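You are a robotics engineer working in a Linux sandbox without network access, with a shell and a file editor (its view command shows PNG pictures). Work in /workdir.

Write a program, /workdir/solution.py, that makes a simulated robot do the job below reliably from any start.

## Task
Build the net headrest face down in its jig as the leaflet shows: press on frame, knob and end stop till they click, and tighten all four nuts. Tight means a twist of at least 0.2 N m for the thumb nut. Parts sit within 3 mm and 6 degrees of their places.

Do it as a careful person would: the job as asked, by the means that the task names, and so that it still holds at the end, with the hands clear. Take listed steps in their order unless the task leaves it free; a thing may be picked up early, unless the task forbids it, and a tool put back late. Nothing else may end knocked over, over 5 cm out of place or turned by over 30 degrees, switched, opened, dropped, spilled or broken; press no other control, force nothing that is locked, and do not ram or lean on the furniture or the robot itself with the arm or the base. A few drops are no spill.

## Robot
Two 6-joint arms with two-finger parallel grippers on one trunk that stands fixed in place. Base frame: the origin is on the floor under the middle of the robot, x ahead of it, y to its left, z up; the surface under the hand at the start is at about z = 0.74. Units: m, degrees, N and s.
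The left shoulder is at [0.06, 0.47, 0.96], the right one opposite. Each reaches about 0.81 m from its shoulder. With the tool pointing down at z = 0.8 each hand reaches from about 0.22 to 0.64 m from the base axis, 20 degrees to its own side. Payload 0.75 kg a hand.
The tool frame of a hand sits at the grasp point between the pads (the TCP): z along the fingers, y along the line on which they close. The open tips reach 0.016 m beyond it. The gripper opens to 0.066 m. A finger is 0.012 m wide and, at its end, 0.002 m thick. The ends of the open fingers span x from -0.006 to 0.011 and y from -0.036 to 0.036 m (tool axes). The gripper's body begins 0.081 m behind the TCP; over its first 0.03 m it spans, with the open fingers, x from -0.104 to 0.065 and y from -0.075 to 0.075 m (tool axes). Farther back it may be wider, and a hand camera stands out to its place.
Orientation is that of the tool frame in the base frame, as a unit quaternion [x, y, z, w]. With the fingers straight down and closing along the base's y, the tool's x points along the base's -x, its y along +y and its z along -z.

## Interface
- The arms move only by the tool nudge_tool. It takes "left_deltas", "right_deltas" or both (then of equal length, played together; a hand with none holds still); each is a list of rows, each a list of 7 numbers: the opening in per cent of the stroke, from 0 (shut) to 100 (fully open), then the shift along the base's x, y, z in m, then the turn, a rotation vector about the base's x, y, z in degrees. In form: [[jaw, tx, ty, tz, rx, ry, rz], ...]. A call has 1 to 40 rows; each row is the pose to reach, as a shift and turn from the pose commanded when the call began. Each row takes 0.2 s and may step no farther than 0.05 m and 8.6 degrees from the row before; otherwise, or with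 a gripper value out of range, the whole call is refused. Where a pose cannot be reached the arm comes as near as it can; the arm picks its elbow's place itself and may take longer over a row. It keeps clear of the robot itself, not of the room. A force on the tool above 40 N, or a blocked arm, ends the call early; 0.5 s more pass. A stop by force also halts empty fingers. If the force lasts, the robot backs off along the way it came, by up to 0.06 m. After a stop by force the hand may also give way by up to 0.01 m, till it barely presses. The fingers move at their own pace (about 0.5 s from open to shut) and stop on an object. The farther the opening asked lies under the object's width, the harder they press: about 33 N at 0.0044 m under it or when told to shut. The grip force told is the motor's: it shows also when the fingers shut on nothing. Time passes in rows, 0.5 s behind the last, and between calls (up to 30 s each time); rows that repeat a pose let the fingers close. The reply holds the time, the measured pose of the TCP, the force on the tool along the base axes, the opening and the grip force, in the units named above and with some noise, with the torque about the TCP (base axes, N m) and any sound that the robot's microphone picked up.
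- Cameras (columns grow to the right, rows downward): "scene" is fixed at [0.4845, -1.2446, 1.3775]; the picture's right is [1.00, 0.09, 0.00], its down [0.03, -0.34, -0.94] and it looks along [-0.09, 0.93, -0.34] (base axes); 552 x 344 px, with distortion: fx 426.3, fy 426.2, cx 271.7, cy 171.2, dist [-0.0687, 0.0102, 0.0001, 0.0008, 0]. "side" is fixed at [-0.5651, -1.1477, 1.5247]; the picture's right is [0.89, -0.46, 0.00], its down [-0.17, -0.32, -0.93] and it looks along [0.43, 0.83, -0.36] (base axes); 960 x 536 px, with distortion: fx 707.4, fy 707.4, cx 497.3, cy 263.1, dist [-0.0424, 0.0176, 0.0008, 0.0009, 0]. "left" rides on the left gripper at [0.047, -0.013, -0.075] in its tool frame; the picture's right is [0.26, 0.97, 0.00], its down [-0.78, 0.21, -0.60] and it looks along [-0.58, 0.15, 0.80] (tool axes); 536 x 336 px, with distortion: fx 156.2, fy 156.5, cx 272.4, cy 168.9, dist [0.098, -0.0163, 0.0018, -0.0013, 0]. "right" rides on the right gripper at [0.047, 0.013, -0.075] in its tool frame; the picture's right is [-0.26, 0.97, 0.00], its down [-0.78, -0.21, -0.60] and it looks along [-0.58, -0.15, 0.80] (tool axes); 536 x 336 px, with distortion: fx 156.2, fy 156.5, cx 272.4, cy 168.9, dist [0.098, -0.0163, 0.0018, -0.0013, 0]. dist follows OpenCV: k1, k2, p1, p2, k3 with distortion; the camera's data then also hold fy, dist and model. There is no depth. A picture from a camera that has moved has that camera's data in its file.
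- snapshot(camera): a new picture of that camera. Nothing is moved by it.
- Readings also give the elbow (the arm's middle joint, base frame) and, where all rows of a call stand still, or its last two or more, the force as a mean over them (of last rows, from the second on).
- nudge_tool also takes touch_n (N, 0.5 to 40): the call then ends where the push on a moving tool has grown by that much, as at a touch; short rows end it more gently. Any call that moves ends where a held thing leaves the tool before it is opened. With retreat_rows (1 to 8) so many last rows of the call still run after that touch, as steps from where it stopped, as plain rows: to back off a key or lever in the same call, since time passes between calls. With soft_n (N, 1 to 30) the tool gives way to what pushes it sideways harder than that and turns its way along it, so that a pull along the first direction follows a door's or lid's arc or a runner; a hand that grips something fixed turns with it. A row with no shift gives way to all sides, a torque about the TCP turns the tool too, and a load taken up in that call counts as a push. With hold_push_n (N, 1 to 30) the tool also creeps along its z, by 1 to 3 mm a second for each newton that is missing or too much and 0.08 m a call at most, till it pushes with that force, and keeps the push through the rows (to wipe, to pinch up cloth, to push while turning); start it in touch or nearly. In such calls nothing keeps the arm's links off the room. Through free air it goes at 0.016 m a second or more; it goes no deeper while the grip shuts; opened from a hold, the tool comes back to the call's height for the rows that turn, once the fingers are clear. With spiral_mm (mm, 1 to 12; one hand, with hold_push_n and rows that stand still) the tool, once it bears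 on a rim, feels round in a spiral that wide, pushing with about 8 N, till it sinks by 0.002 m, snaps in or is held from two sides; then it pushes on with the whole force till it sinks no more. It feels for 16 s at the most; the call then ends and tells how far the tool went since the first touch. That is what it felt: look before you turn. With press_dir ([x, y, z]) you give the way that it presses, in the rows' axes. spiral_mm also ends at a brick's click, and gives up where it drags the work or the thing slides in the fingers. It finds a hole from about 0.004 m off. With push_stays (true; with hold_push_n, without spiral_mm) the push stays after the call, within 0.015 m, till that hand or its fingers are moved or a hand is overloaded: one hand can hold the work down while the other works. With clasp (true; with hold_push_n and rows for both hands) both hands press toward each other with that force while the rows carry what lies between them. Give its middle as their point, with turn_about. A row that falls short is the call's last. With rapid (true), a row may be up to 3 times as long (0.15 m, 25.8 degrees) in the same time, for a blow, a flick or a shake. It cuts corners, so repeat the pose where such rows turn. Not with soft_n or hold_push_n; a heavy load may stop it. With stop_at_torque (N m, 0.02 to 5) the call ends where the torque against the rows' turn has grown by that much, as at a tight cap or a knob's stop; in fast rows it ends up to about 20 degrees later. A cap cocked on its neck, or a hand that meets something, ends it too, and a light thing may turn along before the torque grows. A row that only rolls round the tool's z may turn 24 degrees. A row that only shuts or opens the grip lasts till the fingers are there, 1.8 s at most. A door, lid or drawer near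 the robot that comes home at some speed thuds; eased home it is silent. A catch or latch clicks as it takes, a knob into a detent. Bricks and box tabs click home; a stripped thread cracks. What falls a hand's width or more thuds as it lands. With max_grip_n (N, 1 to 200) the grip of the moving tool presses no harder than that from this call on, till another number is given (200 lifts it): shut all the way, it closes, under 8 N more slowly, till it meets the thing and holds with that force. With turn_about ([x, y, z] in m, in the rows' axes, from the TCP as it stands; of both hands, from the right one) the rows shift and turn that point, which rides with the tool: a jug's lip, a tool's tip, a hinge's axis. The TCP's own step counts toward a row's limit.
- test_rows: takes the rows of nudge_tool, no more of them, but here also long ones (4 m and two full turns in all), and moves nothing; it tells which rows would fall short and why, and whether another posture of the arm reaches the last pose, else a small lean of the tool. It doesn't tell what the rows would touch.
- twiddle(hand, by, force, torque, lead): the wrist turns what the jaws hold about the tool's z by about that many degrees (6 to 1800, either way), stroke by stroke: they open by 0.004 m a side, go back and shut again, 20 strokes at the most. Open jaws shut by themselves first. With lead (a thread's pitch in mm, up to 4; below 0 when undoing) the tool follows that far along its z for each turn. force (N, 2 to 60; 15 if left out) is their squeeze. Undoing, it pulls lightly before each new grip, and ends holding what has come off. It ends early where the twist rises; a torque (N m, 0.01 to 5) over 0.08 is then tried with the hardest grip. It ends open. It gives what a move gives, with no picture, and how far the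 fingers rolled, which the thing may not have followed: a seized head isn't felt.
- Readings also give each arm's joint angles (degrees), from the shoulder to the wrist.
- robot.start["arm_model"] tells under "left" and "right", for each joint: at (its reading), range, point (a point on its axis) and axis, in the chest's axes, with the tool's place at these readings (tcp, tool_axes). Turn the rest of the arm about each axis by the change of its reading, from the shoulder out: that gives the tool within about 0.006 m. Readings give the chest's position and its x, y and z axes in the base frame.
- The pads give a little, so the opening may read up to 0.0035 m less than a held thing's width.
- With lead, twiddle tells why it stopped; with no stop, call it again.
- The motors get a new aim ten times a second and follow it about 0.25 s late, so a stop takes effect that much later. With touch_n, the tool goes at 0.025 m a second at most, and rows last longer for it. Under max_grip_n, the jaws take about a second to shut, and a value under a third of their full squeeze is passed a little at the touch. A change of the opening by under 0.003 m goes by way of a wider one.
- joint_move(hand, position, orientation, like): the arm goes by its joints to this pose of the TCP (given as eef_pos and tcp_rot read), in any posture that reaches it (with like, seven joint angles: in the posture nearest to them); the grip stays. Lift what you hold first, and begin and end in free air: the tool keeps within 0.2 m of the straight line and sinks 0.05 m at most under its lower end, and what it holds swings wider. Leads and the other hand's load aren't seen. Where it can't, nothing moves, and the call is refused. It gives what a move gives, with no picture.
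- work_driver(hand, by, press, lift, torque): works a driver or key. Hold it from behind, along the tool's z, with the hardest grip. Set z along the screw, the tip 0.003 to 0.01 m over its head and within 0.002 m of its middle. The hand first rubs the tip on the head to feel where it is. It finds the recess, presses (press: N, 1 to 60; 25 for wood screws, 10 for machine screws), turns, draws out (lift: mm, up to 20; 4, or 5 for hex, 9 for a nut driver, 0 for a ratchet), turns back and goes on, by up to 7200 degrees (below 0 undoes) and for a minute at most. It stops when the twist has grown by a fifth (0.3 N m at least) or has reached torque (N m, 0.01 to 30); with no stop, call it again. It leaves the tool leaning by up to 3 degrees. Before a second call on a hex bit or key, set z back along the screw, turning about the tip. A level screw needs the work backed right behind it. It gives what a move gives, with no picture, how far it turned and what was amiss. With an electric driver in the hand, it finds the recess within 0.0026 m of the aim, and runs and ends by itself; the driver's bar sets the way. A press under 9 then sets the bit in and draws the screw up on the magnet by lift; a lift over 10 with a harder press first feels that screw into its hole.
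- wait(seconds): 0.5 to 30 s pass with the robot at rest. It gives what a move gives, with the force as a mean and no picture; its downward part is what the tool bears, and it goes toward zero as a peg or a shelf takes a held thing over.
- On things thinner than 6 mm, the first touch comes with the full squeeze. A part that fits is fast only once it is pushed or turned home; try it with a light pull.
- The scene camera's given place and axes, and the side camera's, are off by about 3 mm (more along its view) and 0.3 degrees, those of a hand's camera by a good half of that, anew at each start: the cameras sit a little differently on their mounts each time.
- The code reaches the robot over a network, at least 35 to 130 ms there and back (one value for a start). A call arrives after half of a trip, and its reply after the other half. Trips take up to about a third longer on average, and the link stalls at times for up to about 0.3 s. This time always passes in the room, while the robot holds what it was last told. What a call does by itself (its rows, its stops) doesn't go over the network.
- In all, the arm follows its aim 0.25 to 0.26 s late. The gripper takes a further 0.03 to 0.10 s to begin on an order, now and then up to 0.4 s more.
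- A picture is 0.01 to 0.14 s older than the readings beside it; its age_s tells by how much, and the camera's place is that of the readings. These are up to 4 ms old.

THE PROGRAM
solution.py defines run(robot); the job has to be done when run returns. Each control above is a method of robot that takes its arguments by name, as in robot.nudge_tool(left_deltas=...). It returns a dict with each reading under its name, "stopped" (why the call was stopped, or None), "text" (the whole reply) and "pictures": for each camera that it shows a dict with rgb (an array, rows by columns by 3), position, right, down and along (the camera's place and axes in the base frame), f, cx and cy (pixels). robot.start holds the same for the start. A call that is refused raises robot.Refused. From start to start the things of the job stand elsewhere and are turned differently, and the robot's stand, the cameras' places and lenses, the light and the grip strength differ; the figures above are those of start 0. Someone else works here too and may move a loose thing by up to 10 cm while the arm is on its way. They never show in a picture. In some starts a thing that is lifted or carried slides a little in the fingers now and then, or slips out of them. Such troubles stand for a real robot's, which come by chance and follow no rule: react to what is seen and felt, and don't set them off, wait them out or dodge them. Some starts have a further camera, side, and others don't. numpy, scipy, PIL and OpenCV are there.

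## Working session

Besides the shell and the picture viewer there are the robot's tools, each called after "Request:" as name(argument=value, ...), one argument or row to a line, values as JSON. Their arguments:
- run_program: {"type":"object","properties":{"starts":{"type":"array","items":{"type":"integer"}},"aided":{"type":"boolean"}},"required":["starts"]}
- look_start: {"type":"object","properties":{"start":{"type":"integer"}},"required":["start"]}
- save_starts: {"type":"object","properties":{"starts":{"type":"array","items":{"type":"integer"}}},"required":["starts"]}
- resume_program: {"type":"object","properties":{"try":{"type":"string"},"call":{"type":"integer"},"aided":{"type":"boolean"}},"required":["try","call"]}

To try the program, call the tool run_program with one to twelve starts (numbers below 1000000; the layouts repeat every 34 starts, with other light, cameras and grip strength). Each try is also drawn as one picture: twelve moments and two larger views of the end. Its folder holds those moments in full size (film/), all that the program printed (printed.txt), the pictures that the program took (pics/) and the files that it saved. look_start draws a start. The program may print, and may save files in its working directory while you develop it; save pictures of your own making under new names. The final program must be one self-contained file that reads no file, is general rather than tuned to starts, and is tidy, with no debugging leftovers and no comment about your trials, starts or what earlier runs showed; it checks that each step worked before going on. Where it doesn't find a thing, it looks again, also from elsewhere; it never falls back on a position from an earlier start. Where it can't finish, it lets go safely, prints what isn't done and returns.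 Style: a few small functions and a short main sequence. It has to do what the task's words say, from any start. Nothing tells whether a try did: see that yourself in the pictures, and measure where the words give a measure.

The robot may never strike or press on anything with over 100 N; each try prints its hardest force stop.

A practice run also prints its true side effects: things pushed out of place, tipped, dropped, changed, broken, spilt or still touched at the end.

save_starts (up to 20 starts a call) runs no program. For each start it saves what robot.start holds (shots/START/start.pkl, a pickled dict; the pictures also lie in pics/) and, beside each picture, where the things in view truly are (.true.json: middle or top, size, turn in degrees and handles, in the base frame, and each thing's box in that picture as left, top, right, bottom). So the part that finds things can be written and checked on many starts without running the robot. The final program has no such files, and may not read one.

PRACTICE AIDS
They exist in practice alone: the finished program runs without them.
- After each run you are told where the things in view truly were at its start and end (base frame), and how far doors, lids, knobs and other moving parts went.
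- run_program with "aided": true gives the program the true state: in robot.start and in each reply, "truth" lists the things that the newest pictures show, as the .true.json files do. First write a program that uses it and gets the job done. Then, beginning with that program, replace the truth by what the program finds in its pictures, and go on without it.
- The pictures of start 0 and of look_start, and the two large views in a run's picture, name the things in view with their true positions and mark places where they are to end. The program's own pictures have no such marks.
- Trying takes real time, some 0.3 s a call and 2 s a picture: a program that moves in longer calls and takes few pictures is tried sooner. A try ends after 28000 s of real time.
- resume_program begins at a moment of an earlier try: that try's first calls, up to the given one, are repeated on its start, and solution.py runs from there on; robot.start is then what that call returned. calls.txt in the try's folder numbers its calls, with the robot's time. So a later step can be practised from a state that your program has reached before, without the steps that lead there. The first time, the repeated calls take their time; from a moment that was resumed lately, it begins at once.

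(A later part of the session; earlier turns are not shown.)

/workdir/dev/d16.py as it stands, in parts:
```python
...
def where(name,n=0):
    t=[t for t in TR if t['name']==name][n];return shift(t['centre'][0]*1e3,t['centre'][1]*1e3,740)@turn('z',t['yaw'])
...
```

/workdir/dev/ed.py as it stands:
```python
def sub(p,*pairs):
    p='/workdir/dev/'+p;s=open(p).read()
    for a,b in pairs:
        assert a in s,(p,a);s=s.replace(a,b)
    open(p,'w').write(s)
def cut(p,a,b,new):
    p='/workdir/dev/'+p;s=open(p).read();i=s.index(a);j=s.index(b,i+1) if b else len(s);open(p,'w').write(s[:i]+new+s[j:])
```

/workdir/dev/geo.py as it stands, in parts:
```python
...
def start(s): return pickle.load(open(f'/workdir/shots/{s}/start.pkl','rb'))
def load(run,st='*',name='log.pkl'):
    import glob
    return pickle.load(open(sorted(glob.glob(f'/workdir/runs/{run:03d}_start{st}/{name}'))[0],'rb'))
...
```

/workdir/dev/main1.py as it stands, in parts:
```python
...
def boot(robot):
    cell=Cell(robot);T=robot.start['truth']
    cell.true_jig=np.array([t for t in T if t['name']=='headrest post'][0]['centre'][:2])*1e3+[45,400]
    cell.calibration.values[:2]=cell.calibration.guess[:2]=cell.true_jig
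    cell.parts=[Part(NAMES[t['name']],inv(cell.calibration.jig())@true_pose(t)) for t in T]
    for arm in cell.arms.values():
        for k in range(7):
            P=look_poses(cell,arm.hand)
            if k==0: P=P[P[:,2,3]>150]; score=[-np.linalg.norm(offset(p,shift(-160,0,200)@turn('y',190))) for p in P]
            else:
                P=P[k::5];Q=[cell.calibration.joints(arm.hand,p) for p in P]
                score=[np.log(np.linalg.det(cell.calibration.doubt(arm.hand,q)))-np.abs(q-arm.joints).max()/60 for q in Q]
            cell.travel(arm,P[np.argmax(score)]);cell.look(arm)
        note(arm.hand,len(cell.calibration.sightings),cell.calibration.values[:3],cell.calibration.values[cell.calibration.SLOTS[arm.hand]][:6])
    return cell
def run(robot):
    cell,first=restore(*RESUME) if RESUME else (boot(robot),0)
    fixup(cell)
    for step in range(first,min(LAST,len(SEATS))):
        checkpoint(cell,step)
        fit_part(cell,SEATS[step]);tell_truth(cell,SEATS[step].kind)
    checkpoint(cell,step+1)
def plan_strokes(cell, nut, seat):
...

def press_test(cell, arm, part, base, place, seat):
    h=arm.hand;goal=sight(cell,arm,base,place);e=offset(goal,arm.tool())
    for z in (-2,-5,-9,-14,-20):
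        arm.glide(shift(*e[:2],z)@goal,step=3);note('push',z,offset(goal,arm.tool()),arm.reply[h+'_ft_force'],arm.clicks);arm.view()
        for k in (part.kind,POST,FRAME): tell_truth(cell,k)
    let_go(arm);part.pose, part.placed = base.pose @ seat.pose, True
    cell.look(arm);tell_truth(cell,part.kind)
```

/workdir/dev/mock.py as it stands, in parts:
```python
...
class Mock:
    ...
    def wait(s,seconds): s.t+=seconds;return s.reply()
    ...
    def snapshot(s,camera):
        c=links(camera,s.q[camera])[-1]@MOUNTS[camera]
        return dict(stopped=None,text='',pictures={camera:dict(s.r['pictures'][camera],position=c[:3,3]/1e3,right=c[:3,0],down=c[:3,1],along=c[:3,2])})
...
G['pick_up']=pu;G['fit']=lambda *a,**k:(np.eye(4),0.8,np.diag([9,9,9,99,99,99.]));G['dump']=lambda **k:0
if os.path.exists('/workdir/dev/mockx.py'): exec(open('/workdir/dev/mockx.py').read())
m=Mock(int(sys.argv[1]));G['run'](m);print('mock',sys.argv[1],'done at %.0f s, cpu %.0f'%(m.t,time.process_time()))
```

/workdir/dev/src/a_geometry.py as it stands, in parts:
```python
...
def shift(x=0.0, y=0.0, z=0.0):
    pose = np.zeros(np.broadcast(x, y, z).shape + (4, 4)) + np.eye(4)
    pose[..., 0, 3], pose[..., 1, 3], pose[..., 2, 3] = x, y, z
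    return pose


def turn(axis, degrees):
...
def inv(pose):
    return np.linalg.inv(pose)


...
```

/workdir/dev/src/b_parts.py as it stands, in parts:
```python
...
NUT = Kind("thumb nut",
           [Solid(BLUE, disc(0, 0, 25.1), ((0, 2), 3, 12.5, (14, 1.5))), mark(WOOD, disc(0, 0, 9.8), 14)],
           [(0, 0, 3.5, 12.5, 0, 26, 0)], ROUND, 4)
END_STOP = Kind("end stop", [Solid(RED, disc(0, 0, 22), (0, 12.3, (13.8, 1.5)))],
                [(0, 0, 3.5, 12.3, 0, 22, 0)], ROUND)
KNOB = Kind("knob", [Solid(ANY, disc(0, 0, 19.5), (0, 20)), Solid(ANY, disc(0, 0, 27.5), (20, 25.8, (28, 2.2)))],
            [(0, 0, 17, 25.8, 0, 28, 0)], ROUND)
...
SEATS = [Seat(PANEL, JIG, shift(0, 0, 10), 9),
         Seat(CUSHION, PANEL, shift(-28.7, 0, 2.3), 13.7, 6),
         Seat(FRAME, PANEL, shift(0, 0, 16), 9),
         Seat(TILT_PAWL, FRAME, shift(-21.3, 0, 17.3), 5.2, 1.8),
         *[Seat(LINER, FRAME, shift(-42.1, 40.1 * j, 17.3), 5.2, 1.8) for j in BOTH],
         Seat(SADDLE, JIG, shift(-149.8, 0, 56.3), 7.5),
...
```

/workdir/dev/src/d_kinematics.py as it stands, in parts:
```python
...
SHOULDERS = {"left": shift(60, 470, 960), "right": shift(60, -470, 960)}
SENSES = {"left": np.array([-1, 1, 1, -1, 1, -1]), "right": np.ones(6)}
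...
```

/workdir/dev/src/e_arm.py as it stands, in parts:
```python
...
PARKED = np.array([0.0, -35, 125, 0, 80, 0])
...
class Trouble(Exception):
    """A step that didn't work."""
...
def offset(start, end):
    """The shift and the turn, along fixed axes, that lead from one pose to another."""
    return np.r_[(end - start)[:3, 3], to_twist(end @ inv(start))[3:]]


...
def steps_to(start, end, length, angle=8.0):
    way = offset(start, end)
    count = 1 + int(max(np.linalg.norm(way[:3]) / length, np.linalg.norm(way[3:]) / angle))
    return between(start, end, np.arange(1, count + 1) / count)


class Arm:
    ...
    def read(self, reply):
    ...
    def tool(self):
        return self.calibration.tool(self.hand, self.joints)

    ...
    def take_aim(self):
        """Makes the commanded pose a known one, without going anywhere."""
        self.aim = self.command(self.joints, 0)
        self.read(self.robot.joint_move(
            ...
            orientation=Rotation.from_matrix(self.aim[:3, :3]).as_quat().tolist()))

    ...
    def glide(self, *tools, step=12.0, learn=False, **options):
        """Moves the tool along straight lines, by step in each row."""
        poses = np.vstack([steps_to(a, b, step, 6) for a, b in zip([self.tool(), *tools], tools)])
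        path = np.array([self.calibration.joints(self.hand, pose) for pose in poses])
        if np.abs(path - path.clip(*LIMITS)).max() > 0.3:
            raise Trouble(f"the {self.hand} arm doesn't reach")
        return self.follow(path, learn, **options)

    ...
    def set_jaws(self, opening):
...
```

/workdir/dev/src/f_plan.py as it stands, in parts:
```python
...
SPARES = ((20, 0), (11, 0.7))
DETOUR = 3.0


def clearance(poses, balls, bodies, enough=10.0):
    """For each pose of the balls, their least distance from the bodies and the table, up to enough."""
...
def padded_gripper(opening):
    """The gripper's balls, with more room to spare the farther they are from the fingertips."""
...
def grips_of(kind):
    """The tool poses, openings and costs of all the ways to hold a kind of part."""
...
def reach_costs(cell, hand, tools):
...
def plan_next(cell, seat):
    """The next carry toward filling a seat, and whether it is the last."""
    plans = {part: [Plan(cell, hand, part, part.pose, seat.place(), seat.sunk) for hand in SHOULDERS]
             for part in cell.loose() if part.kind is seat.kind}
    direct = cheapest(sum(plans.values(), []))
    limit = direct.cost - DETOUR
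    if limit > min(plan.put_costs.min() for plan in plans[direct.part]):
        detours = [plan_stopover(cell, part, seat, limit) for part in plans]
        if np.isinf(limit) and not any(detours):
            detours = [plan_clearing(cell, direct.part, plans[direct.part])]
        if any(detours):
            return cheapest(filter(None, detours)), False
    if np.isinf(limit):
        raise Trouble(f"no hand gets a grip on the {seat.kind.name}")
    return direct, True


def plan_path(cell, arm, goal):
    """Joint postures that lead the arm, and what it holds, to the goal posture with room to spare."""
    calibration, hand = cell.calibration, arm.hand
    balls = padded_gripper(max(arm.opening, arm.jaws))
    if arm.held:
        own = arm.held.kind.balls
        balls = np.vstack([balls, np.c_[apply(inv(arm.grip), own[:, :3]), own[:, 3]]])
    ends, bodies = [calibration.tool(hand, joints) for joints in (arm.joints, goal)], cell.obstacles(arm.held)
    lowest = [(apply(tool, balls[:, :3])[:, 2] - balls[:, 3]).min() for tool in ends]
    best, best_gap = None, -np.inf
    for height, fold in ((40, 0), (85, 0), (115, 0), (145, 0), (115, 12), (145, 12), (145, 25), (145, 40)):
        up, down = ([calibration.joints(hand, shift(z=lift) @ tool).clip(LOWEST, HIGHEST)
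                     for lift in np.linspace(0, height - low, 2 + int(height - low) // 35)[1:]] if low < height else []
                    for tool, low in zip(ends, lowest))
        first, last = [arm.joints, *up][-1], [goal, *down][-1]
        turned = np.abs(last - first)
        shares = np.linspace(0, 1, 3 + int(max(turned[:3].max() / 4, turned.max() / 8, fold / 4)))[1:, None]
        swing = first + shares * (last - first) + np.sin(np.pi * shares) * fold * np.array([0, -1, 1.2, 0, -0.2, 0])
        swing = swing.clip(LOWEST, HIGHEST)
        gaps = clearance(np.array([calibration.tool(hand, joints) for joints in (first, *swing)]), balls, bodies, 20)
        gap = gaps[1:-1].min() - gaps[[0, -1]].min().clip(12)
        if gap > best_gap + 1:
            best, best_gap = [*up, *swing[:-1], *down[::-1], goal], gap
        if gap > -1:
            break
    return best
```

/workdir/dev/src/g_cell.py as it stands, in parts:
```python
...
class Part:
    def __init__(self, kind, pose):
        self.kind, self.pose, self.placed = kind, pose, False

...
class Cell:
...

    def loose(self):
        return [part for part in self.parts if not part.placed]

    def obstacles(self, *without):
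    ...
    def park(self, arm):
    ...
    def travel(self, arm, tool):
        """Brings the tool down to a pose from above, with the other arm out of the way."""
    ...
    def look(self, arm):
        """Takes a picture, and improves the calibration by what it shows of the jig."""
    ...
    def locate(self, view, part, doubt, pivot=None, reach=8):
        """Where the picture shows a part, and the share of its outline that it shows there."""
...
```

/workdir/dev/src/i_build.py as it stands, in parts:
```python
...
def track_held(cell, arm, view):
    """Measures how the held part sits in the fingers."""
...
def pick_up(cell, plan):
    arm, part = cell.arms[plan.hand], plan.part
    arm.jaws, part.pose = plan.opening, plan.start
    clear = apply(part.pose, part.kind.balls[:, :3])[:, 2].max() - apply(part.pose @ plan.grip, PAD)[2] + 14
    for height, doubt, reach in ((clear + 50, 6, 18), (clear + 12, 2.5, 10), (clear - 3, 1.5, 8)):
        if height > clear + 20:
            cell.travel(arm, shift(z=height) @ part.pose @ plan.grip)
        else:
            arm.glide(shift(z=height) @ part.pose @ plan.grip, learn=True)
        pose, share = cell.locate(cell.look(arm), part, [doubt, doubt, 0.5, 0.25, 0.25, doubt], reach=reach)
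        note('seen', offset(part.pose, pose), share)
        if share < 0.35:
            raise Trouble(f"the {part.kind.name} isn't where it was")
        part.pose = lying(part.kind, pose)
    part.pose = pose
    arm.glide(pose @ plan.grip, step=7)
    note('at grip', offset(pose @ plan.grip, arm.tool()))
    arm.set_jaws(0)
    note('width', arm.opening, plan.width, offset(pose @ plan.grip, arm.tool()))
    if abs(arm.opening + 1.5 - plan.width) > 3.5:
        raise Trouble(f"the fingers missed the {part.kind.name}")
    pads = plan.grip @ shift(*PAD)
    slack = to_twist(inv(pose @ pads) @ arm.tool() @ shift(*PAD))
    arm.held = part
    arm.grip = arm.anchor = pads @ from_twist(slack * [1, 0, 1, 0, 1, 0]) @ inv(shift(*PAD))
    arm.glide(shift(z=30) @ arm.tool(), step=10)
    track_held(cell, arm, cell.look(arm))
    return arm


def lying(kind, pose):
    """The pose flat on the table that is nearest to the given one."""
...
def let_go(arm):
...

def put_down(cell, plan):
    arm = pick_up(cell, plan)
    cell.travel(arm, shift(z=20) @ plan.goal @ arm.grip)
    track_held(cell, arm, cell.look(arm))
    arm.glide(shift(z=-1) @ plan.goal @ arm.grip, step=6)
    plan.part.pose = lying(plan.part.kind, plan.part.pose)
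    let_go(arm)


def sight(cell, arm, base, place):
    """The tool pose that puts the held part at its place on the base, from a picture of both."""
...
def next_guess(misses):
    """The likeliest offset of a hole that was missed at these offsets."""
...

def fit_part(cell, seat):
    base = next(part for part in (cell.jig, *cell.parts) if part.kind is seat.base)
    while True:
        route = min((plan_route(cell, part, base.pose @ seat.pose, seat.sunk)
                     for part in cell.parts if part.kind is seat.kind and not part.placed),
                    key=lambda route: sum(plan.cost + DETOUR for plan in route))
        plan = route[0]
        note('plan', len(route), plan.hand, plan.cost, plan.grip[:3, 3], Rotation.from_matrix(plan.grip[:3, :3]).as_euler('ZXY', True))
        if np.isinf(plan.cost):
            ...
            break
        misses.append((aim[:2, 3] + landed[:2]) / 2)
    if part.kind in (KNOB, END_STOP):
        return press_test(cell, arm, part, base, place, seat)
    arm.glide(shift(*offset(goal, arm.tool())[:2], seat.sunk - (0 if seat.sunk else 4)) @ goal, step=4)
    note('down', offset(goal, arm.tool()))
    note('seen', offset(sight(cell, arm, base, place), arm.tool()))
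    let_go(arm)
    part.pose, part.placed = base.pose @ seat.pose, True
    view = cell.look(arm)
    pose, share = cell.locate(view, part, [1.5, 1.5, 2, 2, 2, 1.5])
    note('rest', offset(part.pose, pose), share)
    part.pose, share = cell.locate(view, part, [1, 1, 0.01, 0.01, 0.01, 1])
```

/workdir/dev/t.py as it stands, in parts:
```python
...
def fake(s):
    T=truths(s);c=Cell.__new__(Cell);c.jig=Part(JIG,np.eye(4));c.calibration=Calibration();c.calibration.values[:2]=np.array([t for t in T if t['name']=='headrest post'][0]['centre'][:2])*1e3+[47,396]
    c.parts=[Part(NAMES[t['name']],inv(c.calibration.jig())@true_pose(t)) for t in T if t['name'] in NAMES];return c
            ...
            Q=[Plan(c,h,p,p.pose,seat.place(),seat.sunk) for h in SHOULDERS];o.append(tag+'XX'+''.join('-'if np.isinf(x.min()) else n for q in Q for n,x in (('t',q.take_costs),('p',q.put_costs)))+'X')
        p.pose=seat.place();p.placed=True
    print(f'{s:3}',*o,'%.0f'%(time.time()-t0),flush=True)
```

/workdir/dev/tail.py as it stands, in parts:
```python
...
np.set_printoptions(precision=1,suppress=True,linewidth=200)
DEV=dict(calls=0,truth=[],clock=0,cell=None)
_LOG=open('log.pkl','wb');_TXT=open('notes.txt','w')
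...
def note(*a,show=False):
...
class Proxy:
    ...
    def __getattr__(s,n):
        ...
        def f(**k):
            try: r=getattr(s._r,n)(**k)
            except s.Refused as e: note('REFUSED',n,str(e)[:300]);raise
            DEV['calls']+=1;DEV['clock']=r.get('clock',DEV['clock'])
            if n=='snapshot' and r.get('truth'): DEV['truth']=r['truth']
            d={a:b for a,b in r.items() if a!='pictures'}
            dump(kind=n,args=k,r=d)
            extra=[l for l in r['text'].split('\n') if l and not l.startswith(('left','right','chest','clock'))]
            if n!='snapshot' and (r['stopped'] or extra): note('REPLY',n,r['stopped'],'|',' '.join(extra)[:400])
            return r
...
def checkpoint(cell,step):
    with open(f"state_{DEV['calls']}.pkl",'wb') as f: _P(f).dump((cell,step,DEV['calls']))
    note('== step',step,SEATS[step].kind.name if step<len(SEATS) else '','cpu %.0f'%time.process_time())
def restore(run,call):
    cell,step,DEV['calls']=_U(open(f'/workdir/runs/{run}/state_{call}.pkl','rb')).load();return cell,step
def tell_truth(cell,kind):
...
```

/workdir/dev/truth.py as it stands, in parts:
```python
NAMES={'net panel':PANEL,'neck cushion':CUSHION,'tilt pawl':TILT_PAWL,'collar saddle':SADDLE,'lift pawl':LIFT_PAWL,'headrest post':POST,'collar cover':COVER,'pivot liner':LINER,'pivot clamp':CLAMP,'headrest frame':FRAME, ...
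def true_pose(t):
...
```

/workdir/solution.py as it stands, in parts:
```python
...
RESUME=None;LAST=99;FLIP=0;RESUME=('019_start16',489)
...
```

```bash
cd /workdir/dev; cat > /tmp/e.py <<'EOF'
import sys;sys.path.insert(0,'/workdir/dev')
from ed import *
cut('src/i_build.py','def fit_part',None,'''def insert(cell, arm, seat, base, place):
    """Sets the held part into its guides, trying beside the spot where it lands on their rim; returns the goal."""
    part = arm.held
    hover = seat.entry + 3 + 0.02 * np.abs(part.kind.balls).max()
    cell.travel(arm, shift(z=hover + 25) @ base.pose @ place @ arm.grip)
    arm.glide(shift(z=hover + 8) @ sight(cell, arm, base, place), step=8, learn=True)
    goal, misses = sight(cell, arm, base, place), []
    while len(misses) < 20:
        aim = shift(*next_guess(misses))
        arm.glide(shift(z=hover + 6) @ aim @ goal, shift(z=hover) @ aim @ goal, step=7, learn=True)
        goal = sight(cell, arm, base, place)
        arm.glide(shift(z=seat.entry - 7) @ aim @ goal, step=3)
        landed = offset(goal @ inv(arm.grip), part.pose)
        note('in', aim[:2, 3], landed, seat.entry)
        if landed[2] < seat.entry - 2.7:
            return shift(*offset(goal, arm.tool())[:2]) @ goal
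        misses.append((aim[:2, 3] + landed[:2]) / 2)
    raise Trouble(f"the {part.kind.name} doesn't go into its place")


def fetch(cell, seat):
    """Picks a part up in a grip that can bring it to its seat, and returns the plan for that."""
    for _ in range(8):
        if not cell.loose(seat.kind):
            search(cell, seat.kind)
        plan, last = plan_next(cell, seat)
        note('plan', plan.part.kind.name, last, plan.hand, plan.cost, plan.grip[:3, 3], Rotation.from_matrix(plan.grip[:3, :3]).as_euler('ZXY', True))
        pick_up(cell, plan)
        if last:
            return plan
        put_down(cell, cell.arms[plan.hand], plan.goal)
    raise Trouble(f"there is no room to take the {seat.kind.name}")


def fit_part(cell, seat):
    plan, base = fetch(cell, seat), cell.fitted(seat.base)
    arm, part, place = cell.arms[plan.hand], plan.part, seat.pose @ inv(seat.place()) @ plan.goal
    arm.clicks = 0
    goal = insert(cell, arm, seat, base, place)
    if part.kind in (KNOB, END_STOP):
        return press_test(cell, arm, part, base, place, seat)
    arm.glide(shift(z=seat.sunk or -4) @ goal, step=4)
    note('down', offset(goal, arm.tool()))
    note('seen', offset(sight(cell, arm, base, place), arm.tool()), arm.clicks)
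    let_go(arm)
    part.pose, part.seat = base.pose @ seat.pose @ shift(z=5.7 * (part.kind is NUT)), seat
    view = cell.look(arm)
    pose, share = cell.locate(view, part, [1.5, 1.5, 2, 2, 2, 1.5])
    note('rest', offset(part.pose, pose), share)
    part.pose, share = cell.locate(view, part, [1, 1, 0.01, 0.01, 0.01, 1])


def tighten(cell, seat):
    """Screws a nut down stroke by stroke, till its twist stops two strokes running."""
    nut, place = cell.seated(seat), cell.fitted(seat.base).pose @ seat.pose
    hand, tools = plan_strokes(cell, nut, place)
    arm, turned, stops = cell.arms[hand], 0, 0
    note('strokes', hand, len(tools), tools[0][:3, 2])
    arm.jaws = NUT_JAWS
    cell.travel(arm, shift(z=28) @ tools[0])
    arm.glide(tools[0], step=6, learn=True)
    while stops < 2:
        arm.set_jaws(0)
        if abs(arm.opening - 24.5) > 2.5 or turned > 3200:
            raise Trouble("a thumb nut doesn't screw down")
        stops = 0 if arm.glide(*tools[1:], stop_at_torque=0.3) else stops + 1
        reached = np.argmin([np.linalg.norm(offset(arm.tool(), tool)) for tool in tools])
        note('turn', arm.opening, reached, offset(tools[reached], arm.tool()), stops)
        turned += SWING * reached
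        arm.set_jaws(NUT_JAWS)
        if stops < 2:
            arm.glide(*tools[reached::-1], learn=True)
    arm.glide(shift(z=40) @ arm.tool(), step=10)
    nut.pose = place
    cell.look(arm)
    note('turned', turned)
''')
sub('src/i_build.py',('''def put_down(cell, plan):
    arm = pick_up(cell, plan)
    cell.travel(arm, shift(z=20) @ plan.goal @ arm.grip)
    track_held(cell, arm, cell.look(arm))
    arm.glide(shift(z=-1) @ plan.goal @ arm.grip, step=6)
    plan.part.pose = lying(plan.part.kind, plan.part.pose)
''','''def put_down(cell, arm, spot):
    part = arm.held
    cell.travel(arm, shift(z=20) @ spot @ arm.grip)
    track_held(cell, arm, cell.look(arm))
    arm.glide(shift(z=-1) @ spot @ arm.grip, step=6)
    part.pose = lying(part.kind, part.pose)
'''),('''cell.look(arm))
    return arm
''','''cell.look(arm))
'''))
sub('src/g_cell.py',('self.placed = kind, pose, False','self.seat = kind, pose, None'),('''    def loose(self):
        return [part for part in self.parts if not part.placed]
''','''    def loose(self, kind=None):
        return [part for part in self.parts if not part.seat and kind in (None, part.kind)]

    def fitted(self, kind):
        return next(part for part in (self.jig, *self.parts) if part.kind is kind)

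    def seated(self, seat):
        return next(part for part in self.parts if part.seat is seat)
'''))
sub('src/e_arm.py',('steps_to(a, b, step, 6)','steps_to(a, b, step, 7.6)'))
sub('src/f_plan.py',('cell.loose() if part.kind is seat.kind}','cell.loose(seat.kind)}'),('DETOUR = 3.0\n','DETOUR = 3.0\nSWING, NUT_JAWS = 7.5, 37.0\n'),('def plan_path','''def plan_strokes(cell, nut, place):
    """The hand, and the tool's poses, for a long clockwise stroke round a nut's axis."""
    grips, _, costs = grips_of(NUT)
    tools, options = (place @ turn("z", -np.arange(0, 360, SWING)))[:, None] @ grips, []
    gaps = clearance(tools, padded_gripper(NUT_JAWS), cell.obstacles(nut), 4)
    for hand in SHOULDERS:
        worst = cost = costs + reach_costs(cell, hand, tools) + np.where(gaps > 1, (1 - gaps / 4) ** 2, np.inf)
        for steps in range(1, 25):
            worst = np.maximum(worst, np.roll(cost, -steps, 0))
            first, k = np.unravel_index(worst.argmin(), worst.shape)
            options.append((worst[first, k] + 60 / steps, hand, np.roll(tools[:, k], -first, 0)[:steps + 1]))
    return min(options, key=lambda option: option[0])[1:]


def plan_path'''))
sub('t.py',('p.placed=True','p.seat=seat'))
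cut('main1.py','def run(robot)','def press_test','''STEPS=[(fit_part,s) for s in SEATS[:16]]+[(tighten,s) for s in SEATS[12:16]]+[(fit_part,s) for s in SEATS[16:]]
def from_truth(cell,t): return shift(*-cell.true_jig,-740)@true_pose(t)
def search(cell,kind):
    T=DEV['robot'].snapshot(camera='scene')['truth']
    for h in SHOULDERS: cell.park(cell.arms[h]);T=T+DEV['robot'].snapshot(camera=h)['truth']
    for t in T+DEV['seen']:
        if NAMES.get(t['name']) is kind:
            p=from_truth(cell,t)
            if all(np.linalg.norm((p-o.pose)[:2,3])>12 for o in cell.parts if o.kind is kind) and sum(o.kind is kind for o in cell.parts)<kind.count:
                note('FOUND',t,p[:3,3])
                if t['foot_top_z'][0]<.743 and t['tilt']<12: cell.parts.append(Part(kind,p))
    if not cell.loose(kind): raise RuntimeError('lost '+kind.name)
def run(robot):
    cell,first=restore(*RESUME) if RESUME else (boot(robot),0)
    for step in range(first,min(LAST,len(STEPS))):
        checkpoint(cell,step);job,seat=STEPS[step]
        for k in range(3):
            try: job(cell,seat);break
            except Trouble as e:
                note('TROUBLE',e,show=True)
                if job is tighten or k==2 or not any(w in str(e) for w in ("isn't where",'left the tool','missed')): return
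                for a in cell.arms.values():
                    a.view();tell_truth(cell,seat.kind)
                    if np.abs(a.joints-PARKED).max()>5: let_go(a)
                cell.parts=[p for p in cell.parts if p.seat or p.kind is not seat.kind]
        tell_truth(cell,seat.kind)
    for a in cell.arms.values(): cell.park(a)
    checkpoint(cell,step+1)
''')
sub('main1.py',('part.pose, part.placed = base.pose @ seat.pose, True','part.pose, part.seat = base.pose @ seat.pose, seat'),('+[45,400]','+[47,396]'))
sub('tail.py',("DEV['truth']=r['truth']","DEV['truth']=r['truth'];DEV['seen']+=[t for t in r['truth'] if t['name']=='thumb nut' and DEV['calls']<250 and all(np.abs(np.subtract(t['centre'],o['centre'])).max()>.01 for o in DEV['seen']+s.start['truth'])]"),("cell=None)","cell=None,seen=[])"),
("SEATS[step].kind.name if step<len(SEATS)","STEPS[step][1].kind.name if step<len(STEPS)"),
(".load();return cell,step",".load()\n    for a in cell.arms.values(): a.read(DEV['robot'].wait(seconds=0.5));a.take_aim()\n    return cell,step"))
open('/workdir/dev/mockx.py','w').write('''
_n=Mock.nudge_tool;CNT=[0]
def nn(s,**k):
    r=_n(s,**k)
    if 'stop_at_torque' in k:
        CNT[0]+=1
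        if CNT[0]%16 in(14,15): r['stopped']='torque'
    return r
Mock.nudge_tool=nn
_s=Mock.snapshot
def ss(s,camera):
    r=_s(s,camera if camera in SENSES else 'left');p=[t for t in s.start['truth'] if t['name']=='headrest post'][0]['centre']
    r['truth']=[dict(name='thumb nut',centre=[p[0]-.1,p[1]+y,.747],yaw=0,tilt=0,foot_top_z=[.74,.754]) for y in (.8,.85)];return r
Mock.snapshot=ss
''')
EOF
python /tmp/e.py; ./mk.sh main1.py "" && (python mock.py 2 | tail -8 & python mock.py 4 | tail -8; wait); grep strokes /tmp/mock[24]/notes.txt
```

```text
mock 2 done at 1656 s, cpu 44
mock 4 done at 1838 s, cpu 47
/tmp/mock2/notes.txt:460 810s strokes right 12 [0.1 0.4 -0.9]
/tmp/mock2/notes.txt:526 967s strokes left 11 [0.7 -0.1 -0.7]
/tmp/mock2/notes.txt:596 1127s strokes right 25 [-0.0 -0.0 -1.0]
/tmp/mock2/notes.txt:666 1374s strokes left 16 [0.4 0.1 -0.9]
/tmp/mock4/notes.txt:504 844s strokes left 16 [0.4 0.1 -0.9]
/tmp/mock4/notes.txt:569 1015s strokes left 25 [0.0 0.0 -1.0]
/tmp/mock4/notes.txt:638 1254s strokes left 25 [-0.1 0.0 -1.0]
/tmp/mock4/notes.txt:707 1496s strokes left 25 [-0.1 0.0 -1.0]
```

Request:
run_program(
  starts=[2,4,27,8,16,31],
  aided=true,
)

```text
start 2: the program ran to its end; ended at 185 s after 98 calls; force stops 0; side effects: head frame is still touched; picture: runs/021_start2/film.png
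truly, at the start (base frame, m): net panel middle [0.556, 0.202, 0.751], turned 5.0 degrees; neck cushion middle [0.59, -0.328, 0.751], turned -2.0 degrees; tilt pawl middle [0.422, -0.085, 0.747], turned 159.0 degrees; collar saddle middle [0.66, -0.21, 0.77], turned -171.0 degrees; lift pawl middle [0.411, -0.469, 0.746], turned -99.0 degrees; headrest post middle [0.583, -0.425, 0.752], turned -90.0 degrees; collar cover middle [0.449, -0.179, 0.746], turned 5.0 degrees; pivot liner middle [0.382, -0.293, 0.748], turned -86.0 degrees; pivot clamp middle [0.498, 0.079, 0.746], turned -58.0 degrees; pivot liner middle [0.567, -0.232, 0.748], turned -72.0 degrees; pivot clamp middle [0.394, 0.057, 0.746], turned -176.0 degrees; headrest frame middle [0.61, 0.41, 0.769], turned 30.0 degrees; coat knob middle [0.387, 0.129, 0.754], turned -81.0 degrees; end stop middle [0.43, -0.236, 0.747], turned -76.0 degrees; thumb nut middle [0.426, -0.005, 0.747], turned -26.0 degrees; thumb nut middle [0.687, -0.277, 0.747], turned 136.0 degrees
truly, at the end (base frame, m): net panel middle [0.63, -0.03, 0.761], turned -90.0 degrees; neck cushion middle [0.6, -0.03, 0.763], turned 89.0 degrees; tilt pawl middle [0.422, -0.085, 0.747], turned 159.0 degrees; collar saddle middle [0.66, -0.21, 0.77], turned -171.0 degrees; lift pawl middle [0.411, -0.469, 0.746], turned -99.0 degrees; headrest post middle [0.583, -0.425, 0.752], turned -90.0 degrees; collar cover middle [0.449, -0.179, 0.746], turned 5.0 degrees; pivot liner middle [0.382, -0.293, 0.748], turned -86.0 degrees; pivot clamp middle [0.498, 0.079, 0.746], turned -58.0 degrees; pivot liner middle [0.567, -0.232, 0.748], turned -72.0 degrees; pivot clamp middle [0.394, 0.057, 0.746], turned -176.0 degrees; headrest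 frame middle [0.629, -0.03, 0.805], turned -90.0 degrees; coat knob middle [0.387, 0.129, 0.754], turned -81.0 degrees; end stop middle [0.43, -0.236, 0.747], turned -76.0 degrees; thumb nut middle [0.426, -0.005, 0.747], turned -26.0 degrees; thumb nut middle [0.687, -0.277, 0.747], turned 136.0 degrees
98 184s TROUBLE the left arm doesn't reach

start 4: the program ran to its end; ended at 171 s after 85 calls; force stops 0; side effects: none; picture: runs/021_start4/film.png
truly, at the start (base frame, m): net panel middle [0.52, 0.385, 0.751], turned 2.0 degrees; neck cushion middle [0.574, -0.159, 0.751], turned 3.0 degrees; tilt pawl middle [0.387, -0.329, 0.747], turned -78.0 degrees; collar saddle middle [0.649, -0.093, 0.77], turned 1.0 degrees; lift pawl middle [0.38, -0.156, 0.746], turned -87.0 degrees; headrest post middle [0.533, -0.275, 0.752], turned -90.0 degrees; collar cover middle [0.426, -0.095, 0.746], turned -5.0 degrees; pivot liner middle [0.423, 0.024, 0.748], turned 15.0 degrees; pivot clamp middle [0.346, 0.059, 0.746], turned -85.0 degrees; pivot liner middle [0.318, -0.352, 0.748], turned 49.0 degrees; pivot clamp middle [0.446, 0.28, 0.746], turned -107.0 degrees; headrest frame middle [0.519, 0.594, 0.769], turned -3.0 degrees; coat knob middle [0.382, 0.237, 0.754], turned 78.0 degrees; end stop middle [0.455, -0.184, 0.747], turned 16.0 degrees; thumb nut middle [0.328, 0.204, 0.747], turned -167.0 degrees; thumb nut middle [0.303, -0.158, 0.747], turned -92.0 degrees
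truly, at the end (base frame, m): net panel middle [0.581, 0.119, 0.761], turned -90.0 degrees; neck cushion middle [0.389, -0.021, 0.756], turned 2.0 degrees; tilt pawl middle [0.387, -0.329, 0.747], turned -78.0 degrees; collar saddle middle [0.649, -0.093, 0.77], turned 1.0 degrees; lift pawl middle [0.38, -0.156, 0.746], turned -87.0 degrees; headrest post middle [0.533, -0.275, 0.752], turned -90.0 degrees; collar cover middle [0.426, -0.095, 0.746], turned -5.0 degrees; pivot liner middle [0.423, 0.024, 0.748], turned 15.0 degrees; pivot clamp middle [0.346, 0.059, 0.746], turned -85.0 degrees; pivot liner middle [0.318, -0.352, 0.748], turned 49.0 degrees; pivot clamp middle [0.446, 0.28, 0.746], turned -107.0 degrees; headrest frame middle [0.519, 0.594, 0.769], turned -3.0 degrees; coat knob middle [0.382, 0.237, 0.754], turned 78.0 degrees; end stop middle [0.455, -0.184, 0.747], turned 16.0 degrees; thumb nut middle [0.328, 0.204, 0.747], turned -167.0 degrees; thumb nut middle [0.303, -0.158, 0.747], turned -92.0 degrees
77 161s TROUBLE the cushion isn't where it was
85 171s Traceback (most recent call last):
  File "solution.py", line 1344, in run
    try: _run(DEV['robot'])
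         ~~~~^^^^^^^^^^^^^^
  File "solution.py", line 1260, in run
    try: job(cell,seat);break
         ~~~^^^^^^^^^^^
  File "solution.py", line 1175, in fit_part
    plan, base = fetch(cell, seat), cell.fitted(seat.base)
                 ~~~~~^^^^^^^^^^^^
  File "solution.py", line 1164, in fetch
    search(cell, seat.kind)
    ~~~~~~^^^^^^^^^^^^^^^^^
  File "solution.py", line 1254, in search
    if not cell.loose(kind): raise RuntimeError('lost '+kind.name)
                             ^^^^^^^^^^^^^^^^^^^^^^^^^^^^^^^^^^^^^
RuntimeError: lost cushion

start 27: the program ran to its end; ended at 172 s after 83 calls; force stops 0; side effects: head net is still touched; head net does not stay where it was left; picture: runs/021_start27/film.png
truly, at the start (base frame, m): net panel middle [0.533, 0.165, 0.751], turned 0.0 degrees; neck cushion middle [0.611, -0.357, 0.751], turned 7.0 degrees; tilt pawl middle [0.452, -0.329, 0.747], turned 102.0 degrees; collar saddle middle [0.545, -0.285, 0.771], turned 10.0 degrees; lift pawl middle [0.37, -0.311, 0.746], turned -72.0 degrees; headrest post middle [0.533, -0.475, 0.752], turned -90.0 degrees; collar cover middle [0.396, -0.207, 0.746], turned -115.0 degrees; pivot liner middle [0.314, -0.387, 0.748], turned 167.0 degrees; pivot clamp middle [0.344, -0.02, 0.746], turned 125.0 degrees; pivot liner middle [0.657, -0.259, 0.748], turned 24.0 degrees; pivot clamp middle [0.442, 0.059, 0.746], turned -158.0 degrees; headrest frame middle [0.457, 0.38, 0.769], turned -97.0 degrees; coat knob middle [0.335, 0.357, 0.754], turned -95.0 degrees; end stop middle [0.443, -0.564, 0.747], turned 94.0 degrees; thumb nut middle [0.354, 0.153, 0.747], turned -135.0 degrees; thumb nut middle [0.402, 0.002, 0.747],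 turned -100.0 degrees
truly, at the end (base frame, m): net panel middle [0.578, -0.077, 0.802], turned -90.0 degrees; neck cushion middle [0.611, -0.357, 0.751], turned 7.0 degrees; tilt pawl middle [0.452, -0.329, 0.747], turned 102.0 degrees; collar saddle middle [0.545, -0.285, 0.771], turned 10.0 degrees; lift pawl middle [0.37, -0.311, 0.746], turned -72.0 degrees; headrest post middle [0.533, -0.475, 0.752], turned -90.0 degrees; collar cover middle [0.396, -0.207, 0.746], turned -115.0 degrees; pivot liner middle [0.314, -0.387, 0.748], turned 167.0 degrees; pivot clamp middle [0.344, -0.02, 0.746], turned 125.0 degrees; pivot liner middle [0.657, -0.259, 0.748], turned 24.0 degrees; pivot clamp middle [0.442, 0.059, 0.746], turned -158.0 degrees; headrest frame middle [0.457, 0.38, 0.769], turned -97.0 degrees; coat knob middle [0.335, 0.357, 0.754], turned -95.0 degrees; end stop middle [0.443, -0.564, 0.747], turned 94.0 degrees; thumb nut middle [0.354, 0.153, 0.747], turned -135.0 degrees; thumb nut middle [0.402, 0.002, 0.747], turned -100.0 degrees
44 94s TROUBLE the fingers missed the net panel
61 124s TROUBLE the fingers missed the net panel
83 172s TROUBLE the left arm doesn't reach

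start 8: the program ran to its end; ended at 333 s after 174 calls; force stops 0; side effects: head liner1 is still touched; picture: runs/021_start8/film.png
truly, at the start (base frame, m): net panel middle [0.491, 0.261, 0.751], turned -3.0 degrees; neck cushion middle [0.639, -0.269, 0.751], turned -168.0 degrees; tilt pawl middle [0.518, -0.284, 0.747], turned -166.0 degrees; collar saddle middle [0.575, -0.172, 0.771], turned -3.0 degrees; lift pawl middle [0.428, -0.272, 0.746], turned 61.0 degrees; headrest post middle [0.533, -0.375, 0.752], turned -90.0 degrees; collar cover middle [0.418, -0.176, 0.746], turned 19.0 degrees; pivot liner middle [0.37, -0.035, 0.748], turned -93.0 degrees; pivot clamp middle [0.441, -0.095, 0.746], turned 72.0 degrees; pivot liner middle [0.459, 0.152, 0.748], turned -77.0 degrees; pivot clamp middle [0.39, 0.143, 0.746], turned -19.0 degrees; headrest frame middle [0.568, 0.438, 0.769], turned 10.0 degrees; coat knob middle [0.37, 0.07, 0.754], turned -76.0 degrees; end stop middle [0.391, -0.421, 0.747], turned 164.0 degrees; thumb nut middle [0.319, 0.164, 0.747], turned -175.0 degrees; thumb nut middle [0.316, -0.127, 0.747], turned -154.0 degrees
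truly, at the end (base frame, m): net panel middle [0.581, 0.019, 0.761], turned -90.0 degrees; neck cushion middle [0.553, 0.02, 0.763], turned -90.0 degrees; tilt pawl middle [0.559, 0.02, 0.79], turned 90.0 degrees; collar saddle middle [0.575, -0.172, 0.771], turned -3.0 degrees; lift pawl middle [0.428, -0.272, 0.746], turned 61.0 degrees; headrest post middle [0.533, -0.375, 0.752], turned -90.0 degrees; collar cover middle [0.418, -0.176, 0.746], turned 19.0 degrees; pivot liner middle [0.37, -0.035, 0.748], turned -93.0 degrees; pivot clamp middle [0.441, -0.095, 0.746], turned 72.0 degrees; pivot liner middle [0.539, -0.021, 0.797], turned -90.0 degrees; pivot clamp middle [0.39, 0.143, 0.746], turned -19.0 degrees; headrest frame middle [0.581, 0.019, 0.795], turned -90.0 degrees; coat knob middle [0.37, 0.07, 0.754], turned -76.0 degrees; end stop middle [0.391, -0.421, 0.747], turned 164.0 degrees; thumb nut middle [0.319, 0.164, 0.747], turned -175.0 degrees; thumb nut middle [0.316, -0.127, 0.747], turned -154.0 degrees
174 333s TROUBLE the left arm doesn't reach

start 16: the program ran to its end; ended at 358 s after 209 calls; force stops 0; side effects: head frame is still touched; head liner0 is still touched; picture: runs/021_start16/film.png
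truly, at the start (base frame, m): net panel middle [0.43, 0.328, 0.751], turned 1.0 degrees; neck cushion middle [0.402, -0.224, 0.751], turned 174.0 degrees; tilt pawl middle [0.623, -0.411, 0.747], turned -80.0 degrees; collar saddle middle [0.56, -0.154, 0.77], turned -47.0 degrees; lift pawl middle [0.275, -0.4, 0.746], turned -56.0 degrees; headrest post middle [0.433, -0.325, 0.752], turned -90.0 degrees; collar cover middle [0.348, -0.117, 0.746], turned -60.0 degrees; pivot liner middle [0.214, -0.174, 0.748], turned -168.0 degrees; pivot clamp middle [0.365, 0.167, 0.746], turned 160.0 degrees; pivot liner middle [0.273, 0.082, 0.748], turned 165.0 degrees; pivot clamp middle [0.244, 0.181, 0.746], turned 43.0 degrees; headrest frame middle [0.404, 0.533, 0.769], turned 162.0 degrees; coat knob middle [0.303, -0.023, 0.754], turned -7.0 degrees; end stop middle [0.251, -0.114, 0.747], turned 75.0 degrees; thumb nut middle [0.262, -0.162, 0.747], turned -111.0 degrees; thumb nut middle [0.243, 0.341, 0.747], turned -6.0 degrees
truly, at the end (base frame, m): net panel middle [0.479, 0.069, 0.761], turned -90.0 degrees; neck cushion middle [0.452, 0.07, 0.763], turned 90.0 degrees; tilt pawl middle [0.458, 0.07, 0.79], turned 90.0 degrees; collar saddle middle [0.56, -0.154, 0.77], turned -47.0 degrees; lift pawl middle [0.275, -0.4, 0.746], turned -56.0 degrees; headrest post middle [0.433, -0.325, 0.752], turned -90.0 degrees; collar cover middle [0.348, -0.117, 0.746], turned -60.0 degrees; pivot liner middle [0.438, 0.029, 0.794], turned 90.0 degrees; pivot clamp middle [0.365, 0.167, 0.746], turned 160.0 degrees; pivot liner middle [0.273, 0.082, 0.748], turned 165.0 degrees; pivot clamp middle [0.244, 0.181, 0.746], turned 43.0 degrees; headrest frame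 middle [0.479, 0.069, 0.795], turned -90.0 degrees; coat knob middle [0.303, -0.023, 0.754], turned -7.0 degrees; thumb nut middle [0.213, 0.26, 0.747], turned -165.0 degrees; thumb nut middle [0.243, 0.341, 0.747], turned -6.0 degrees; leaflet middle [0.731, 0.092, 0.873], turned -91.0 degrees
209 358s TROUBLE the liner doesn't go into its place

start 31: the program ran to its end; ended at 14 s after 11 calls; force stops 0; side effects: none; picture: runs/021_start31/film.png
truly, at the start (base frame, m): net panel middle [0.518, 0.052, 0.751], turned -1.0 degrees; neck cushion middle [0.709, -0.482, 0.751], turned -177.0 degrees; tilt pawl middle [0.533, -0.492, 0.747], turned 31.0 degrees; collar saddle middle [0.595, -0.385, 0.771], turned -10.0 degrees; lift pawl middle [0.343, -0.403, 0.746], turned -78.0 degrees; headrest post middle [0.533, -0.575, 0.752], turned -90.0 degrees; collar cover middle [0.456, -0.388, 0.746], turned 10.0 degrees; pivot liner middle [0.353, -0.032, 0.748], turned -165.0 degrees; pivot clamp middle [0.42, -0.065, 0.746], turned -128.0 degrees; pivot liner middle [0.594, -0.444, 0.748], turned -178.0 degrees; pivot clamp middle [0.337, -0.339, 0.746], turned 51.0 degrees; headrest frame middle [0.524, 0.222, 0.769], turned 5.0 degrees; coat knob middle [0.325, 0.059, 0.754], turned 127.0 degrees; end stop middle [0.428, -0.282, 0.747], turned -45.0 degrees; thumb nut middle [0.37, -0.175, 0.747], turned 56.0 degrees; thumb nut middle [0.399, -0.682, 0.747], turned 171.0 degrees
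truly, at the end (base frame, m): net panel middle [0.518, 0.052, 0.751], turned -1.0 degrees; neck cushion middle [0.709, -0.482, 0.751], turned -177.0 degrees; tilt pawl middle [0.533, -0.492, 0.747], turned 31.0 degrees; collar saddle middle [0.595, -0.385, 0.771], turned -10.0 degrees; lift pawl middle [0.343, -0.403, 0.746], turned -78.0 degrees; headrest post middle [0.533, -0.575, 0.752], turned -90.0 degrees; collar cover middle [0.456, -0.388, 0.746], turned 10.0 degrees; pivot liner middle [0.353, -0.032, 0.748], turned -165.0 degrees; pivot clamp middle [0.42, -0.065, 0.746], turned -128.0 degrees; pivot liner middle [0.594, -0.444, 0.748], turned -178.0 degrees; pivot clamp middle [0.337, -0.339, 0.746], turned 51.0 degrees; headrest frame middle [0.524, 0.222, 0.769], turned 5.0 degrees; coat knob middle [0.325, 0.059, 0.754], turned 127.0 degrees; end stop middle [0.428, -0.282, 0.747], turned -45.0 degrees; thumb nut middle [0.37, -0.175, 0.747], turned 56.0 degrees; thumb nut middle [0.399, -0.682, 0.747], turned 171.0 degrees
11 14s            ~~~~~~~~~^^^^^^^
    return _wrapfunc(a, 'argmax', axis=axis, out=out, **kwds)
    return _wrapit(obj, method, *args, **kwds)
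    result = getattr(arr, method)(*args, **kwds)
ValueError: attempt to get argmax of an empty sequence
```

```bash
cd /workdir/runs; tail -22 021_start2/notes.txt | cut -c1-200; echo; sed -n '/step 1 /,/TROUBLE/p' 021_start4/notes.txt | cut -c1-200; grep FOUND 021_start4/notes.txt | head -1; echo; cut -c1-200 021_start27/notes.txt
```

```text
70 130s held [-1.0 -1.1 -0.5 -0.9 0.2 0.6] 0.55 [-0.9 -0.7 -1.9 -0.3 0.4 0.1] 0.63
72 132s held [-1.0 -1.1 -0.3 -0.8 -0.1 0.3] 0.62 [-0.9 -0.9 -0.9 -0.7 -0.0 0.3] 0.66
74 134s held [-0.9 -1.1 -0.3 -0.4 -0.1 0.1] 0.65 [-0.8 -0.9 -0.8 -0.2 -0.0 -0.1] 0.66
75 136s in [0.0 0.0] [0.7 -0.1 9.6 0.1 -0.1 -0.1] 13.70
76 138s down [0.1 0.3 9.0 0.0 -0.0 -0.0]
77 138s held [-1.3 -1.3 0.0 -0.5 -0.2 0.0] 0.58 [-1.3 -1.4 0.1 -0.7 -0.2 0.1] 0.59
77 138s seen [0.8 0.6 9.1 0.2 -0.1 0.3] 0
80 141s rest [1.2 0.9 3.8 -2.6 -0.6 0.2] 0.67
80 141s truth [-30.0 -2.0 27.0] 179.00 3 [12.0 42.0]
80 141s == step 2 frame cpu 7
80 141s plan frame True left 15.28 [-36.2 93.9 22.4] [90.0 -8.0 -140.0]
83 156s seen [-1.8 0.3 0.4 -0.2 -0.1 0.6] 0.73
85 158s seen [-0.1 0.0 0.9 -0.2 -0.4 -0.0] 0.72
87 160s seen [0.2 -0.1 0.6 -0.1 -0.4 0.0] 0.72
88 163s at grip [-0.3 0.5 0.2 -0.1 -0.0 0.1]
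89 164s width 54.40 54.55 [-0.2 0.3 0.3 -0.2 -0.2 0.2]
91 166s held [1.0 0.3 -0.2 0.6 -7.6 0.1] 0.62 [1.1 0.3 -0.3 0.7 -8.1 0.2] 0.65
94 181s held [-0.2 0.9 -0.6 2.3 -3.6 -1.8] 0.26 [1.8 0.4 -0.8 2.0 -16.7 1.2] 0.50
96 183s held [0.0 0.2 0.3 0.1 0.1 0.2] 0.43 [-0.0 0.2 0.6 0.3 -0.0 0.2] 0.42
98 184s held [0.1 0.1 0.3 0.1 0.1 0.2] 0.44 [-0.0 0.2 0.7 0.4 -0.1 0.2] 0.41
98 184s TROUBLE the left arm doesn't reach
98 184s end cpu 10

58 114s == step 1 cushion cpu 5
58 114s plan cushion False right 0.08 [0.0 4.7 24.9] [90.0 0.0 -164.0]
61 129s seen [-0.5 1.7 0.5 -0.0 0.1 0.2] 0.92
63 131s seen [0.2 -0.6 1.0 0.0 0.0 0.0] 0.94
65 133s seen [-1.2 -0.1 0.9 -0.2 -0.0 0.1] 0.93
66 135s at grip [0.4 -0.0 1.4 0.3 0.3 -0.1]
67 136s width 26.90 28.00 [1.0 0.6 1.4 0.4 0.1 -0.1]
69 138s held [0.2 0.4 -0.1 -0.9 0.5 -0.3] 0.88 [0.9 0.5 -0.5 -0.4 0.6 -0.1] 0.89
71 142s held [0.4 0.1 -0.2 -1.0 0.2 -0.3] 0.92 [1.6 0.3 -0.8 -0.2 0.3 -0.0] 0.94
74 148s plan cushion True left 1.49 [0.0 4.7 24.9] [90.0 0.0 -164.0]
77 161s seen [0.6 -2.3 1.6 -0.1 0.0 2.1] 0.33
77 161s TROUBLE the cushion isn't where it was
85 171s FOUND {'name': 'neck cushion', 'centre': [0.389, -0.021, 0.756], 'size': [0.16, 0.028, 0.022], 'yaw': 2.0, 'tilt': 52, 'foot_top_z': [0.738, 0.774]} [-191.0 -142.0 0.0]

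19 32s left 7 [589.9 -78.0 -0.0] [0.4 -0.4 -0.0 -1.0 -2.8 -1.8]
34 69s right 14 [580.5 -86.7 -0.3] [1.0 0.2 -0.2 -4.8 0.8 -1.1]
34 69s == step 0 net panel cpu 3
34 69s plan net panel True left 11.42 [-53.1 49.9 20.8] [90.0 -8.0 -132.0]
38 86s seen [0.6 0.0 -1.7 -0.3 0.4 -0.4] 0.75
40 88s seen [0.2 0.3 -1.7 -0.3 0.3 0.0] 0.69
42 90s seen [-0.1 0.0 -1.4 -0.2 0.2 -0.0] 0.63
43 92s at grip [2.1 -4.3 8.6 0.1 -0.8 -0.9]
44 94s width 0.00 16.68 [2.2 -4.9 8.4 0.3 -0.7 -1.3]
44 94s TROUBLE the fingers missed the net panel
45 94s truth [-47.0 244.0 11.0] 90.00 0 [0.0 23.0]
48 97s truth [-47.0 244.0 11.0] 90.00 0 [0.0 23.0]
52 106s FOUND {'name': 'net panel', 'centre': [0.533, 0.165, 0.751], 'size': [0.26, 0.12, 0.023], 'yaw': 0.0, 'tilt': 0, 'foot_top_z': [0.74, 0.763]} [-47.0 244.0 0.0]
52 106s plan net panel True left 11.36 [-53.1 49.9 20.8] [90.0 -8.0 -132.0]
55 117s seen [0.7 0.2 -1.4 -0.2 0.3 -0.4] 0.75
57 119s seen [0.1 0.0 -1.0 -0.2 0.3 0.0] 0.69
59 120s seen [-0.1 0.3 -1.3 -0.2 0.2 -0.0] 0.62
60 122s at grip [1.7 -2.1 6.3 0.4 -0.3 -0.5]
61 124s width 0.00 16.68 [1.6 -4.0 6.9 0.2 -0.3 -0.7]
61 124s TROUBLE the fingers missed the net panel
62 124s truth [-45.0 249.0 11.0] 88.00 0 [0.0 23.0]
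65 127s truth [-44.0 254.0 11.0] 87.00 0 [0.0 23.0]
69 136s FOUND {'name': 'net panel', 'centre': [0.536, 0.175, 0.751], 'size': [0.26, 0.12, 0.023], 'yaw': -3.0, 'tilt': 0, 'foot_top_z': [0.74, 0.763]} [-44.0 254.0 0.0]
69 136s plan net panel True left 12.41 [-54.6 47.6 23.1] [90.0 -14.0 -148.0]
72 147s seen [0.6 0.1 -0.9 -0.3 0.2 0.0] 0.71
74 149s seen [-0.5 0.2 -0.9 -0.2 0.1 -0.1] 0.68
76 151s seen [-0.3 -0.1 -1.1 -0.0 0.1 -0.0] 0.64
77 153s at grip [0.5 0.7 1.3 0.1 0.2 0.1]
78 154s width 16.50 17.51 [0.7 1.4 1.3 0.1 0.0 0.4]
80 156s held [0.1 -0.1 0.6 0.7 0.3 1.4] 0.63 [-1.5 0.5 2.5 1.9 0.2 2.1] 0.75
83 172s held [0.3 0.2 0.1 2.5 -0.5 1.8] 0.71 [-0.5 0.5 0.8 3.0 -0.5 2.1] 0.76
83 172s TROUBLE the left arm doesn't reach
83 172s end cpu 10
```

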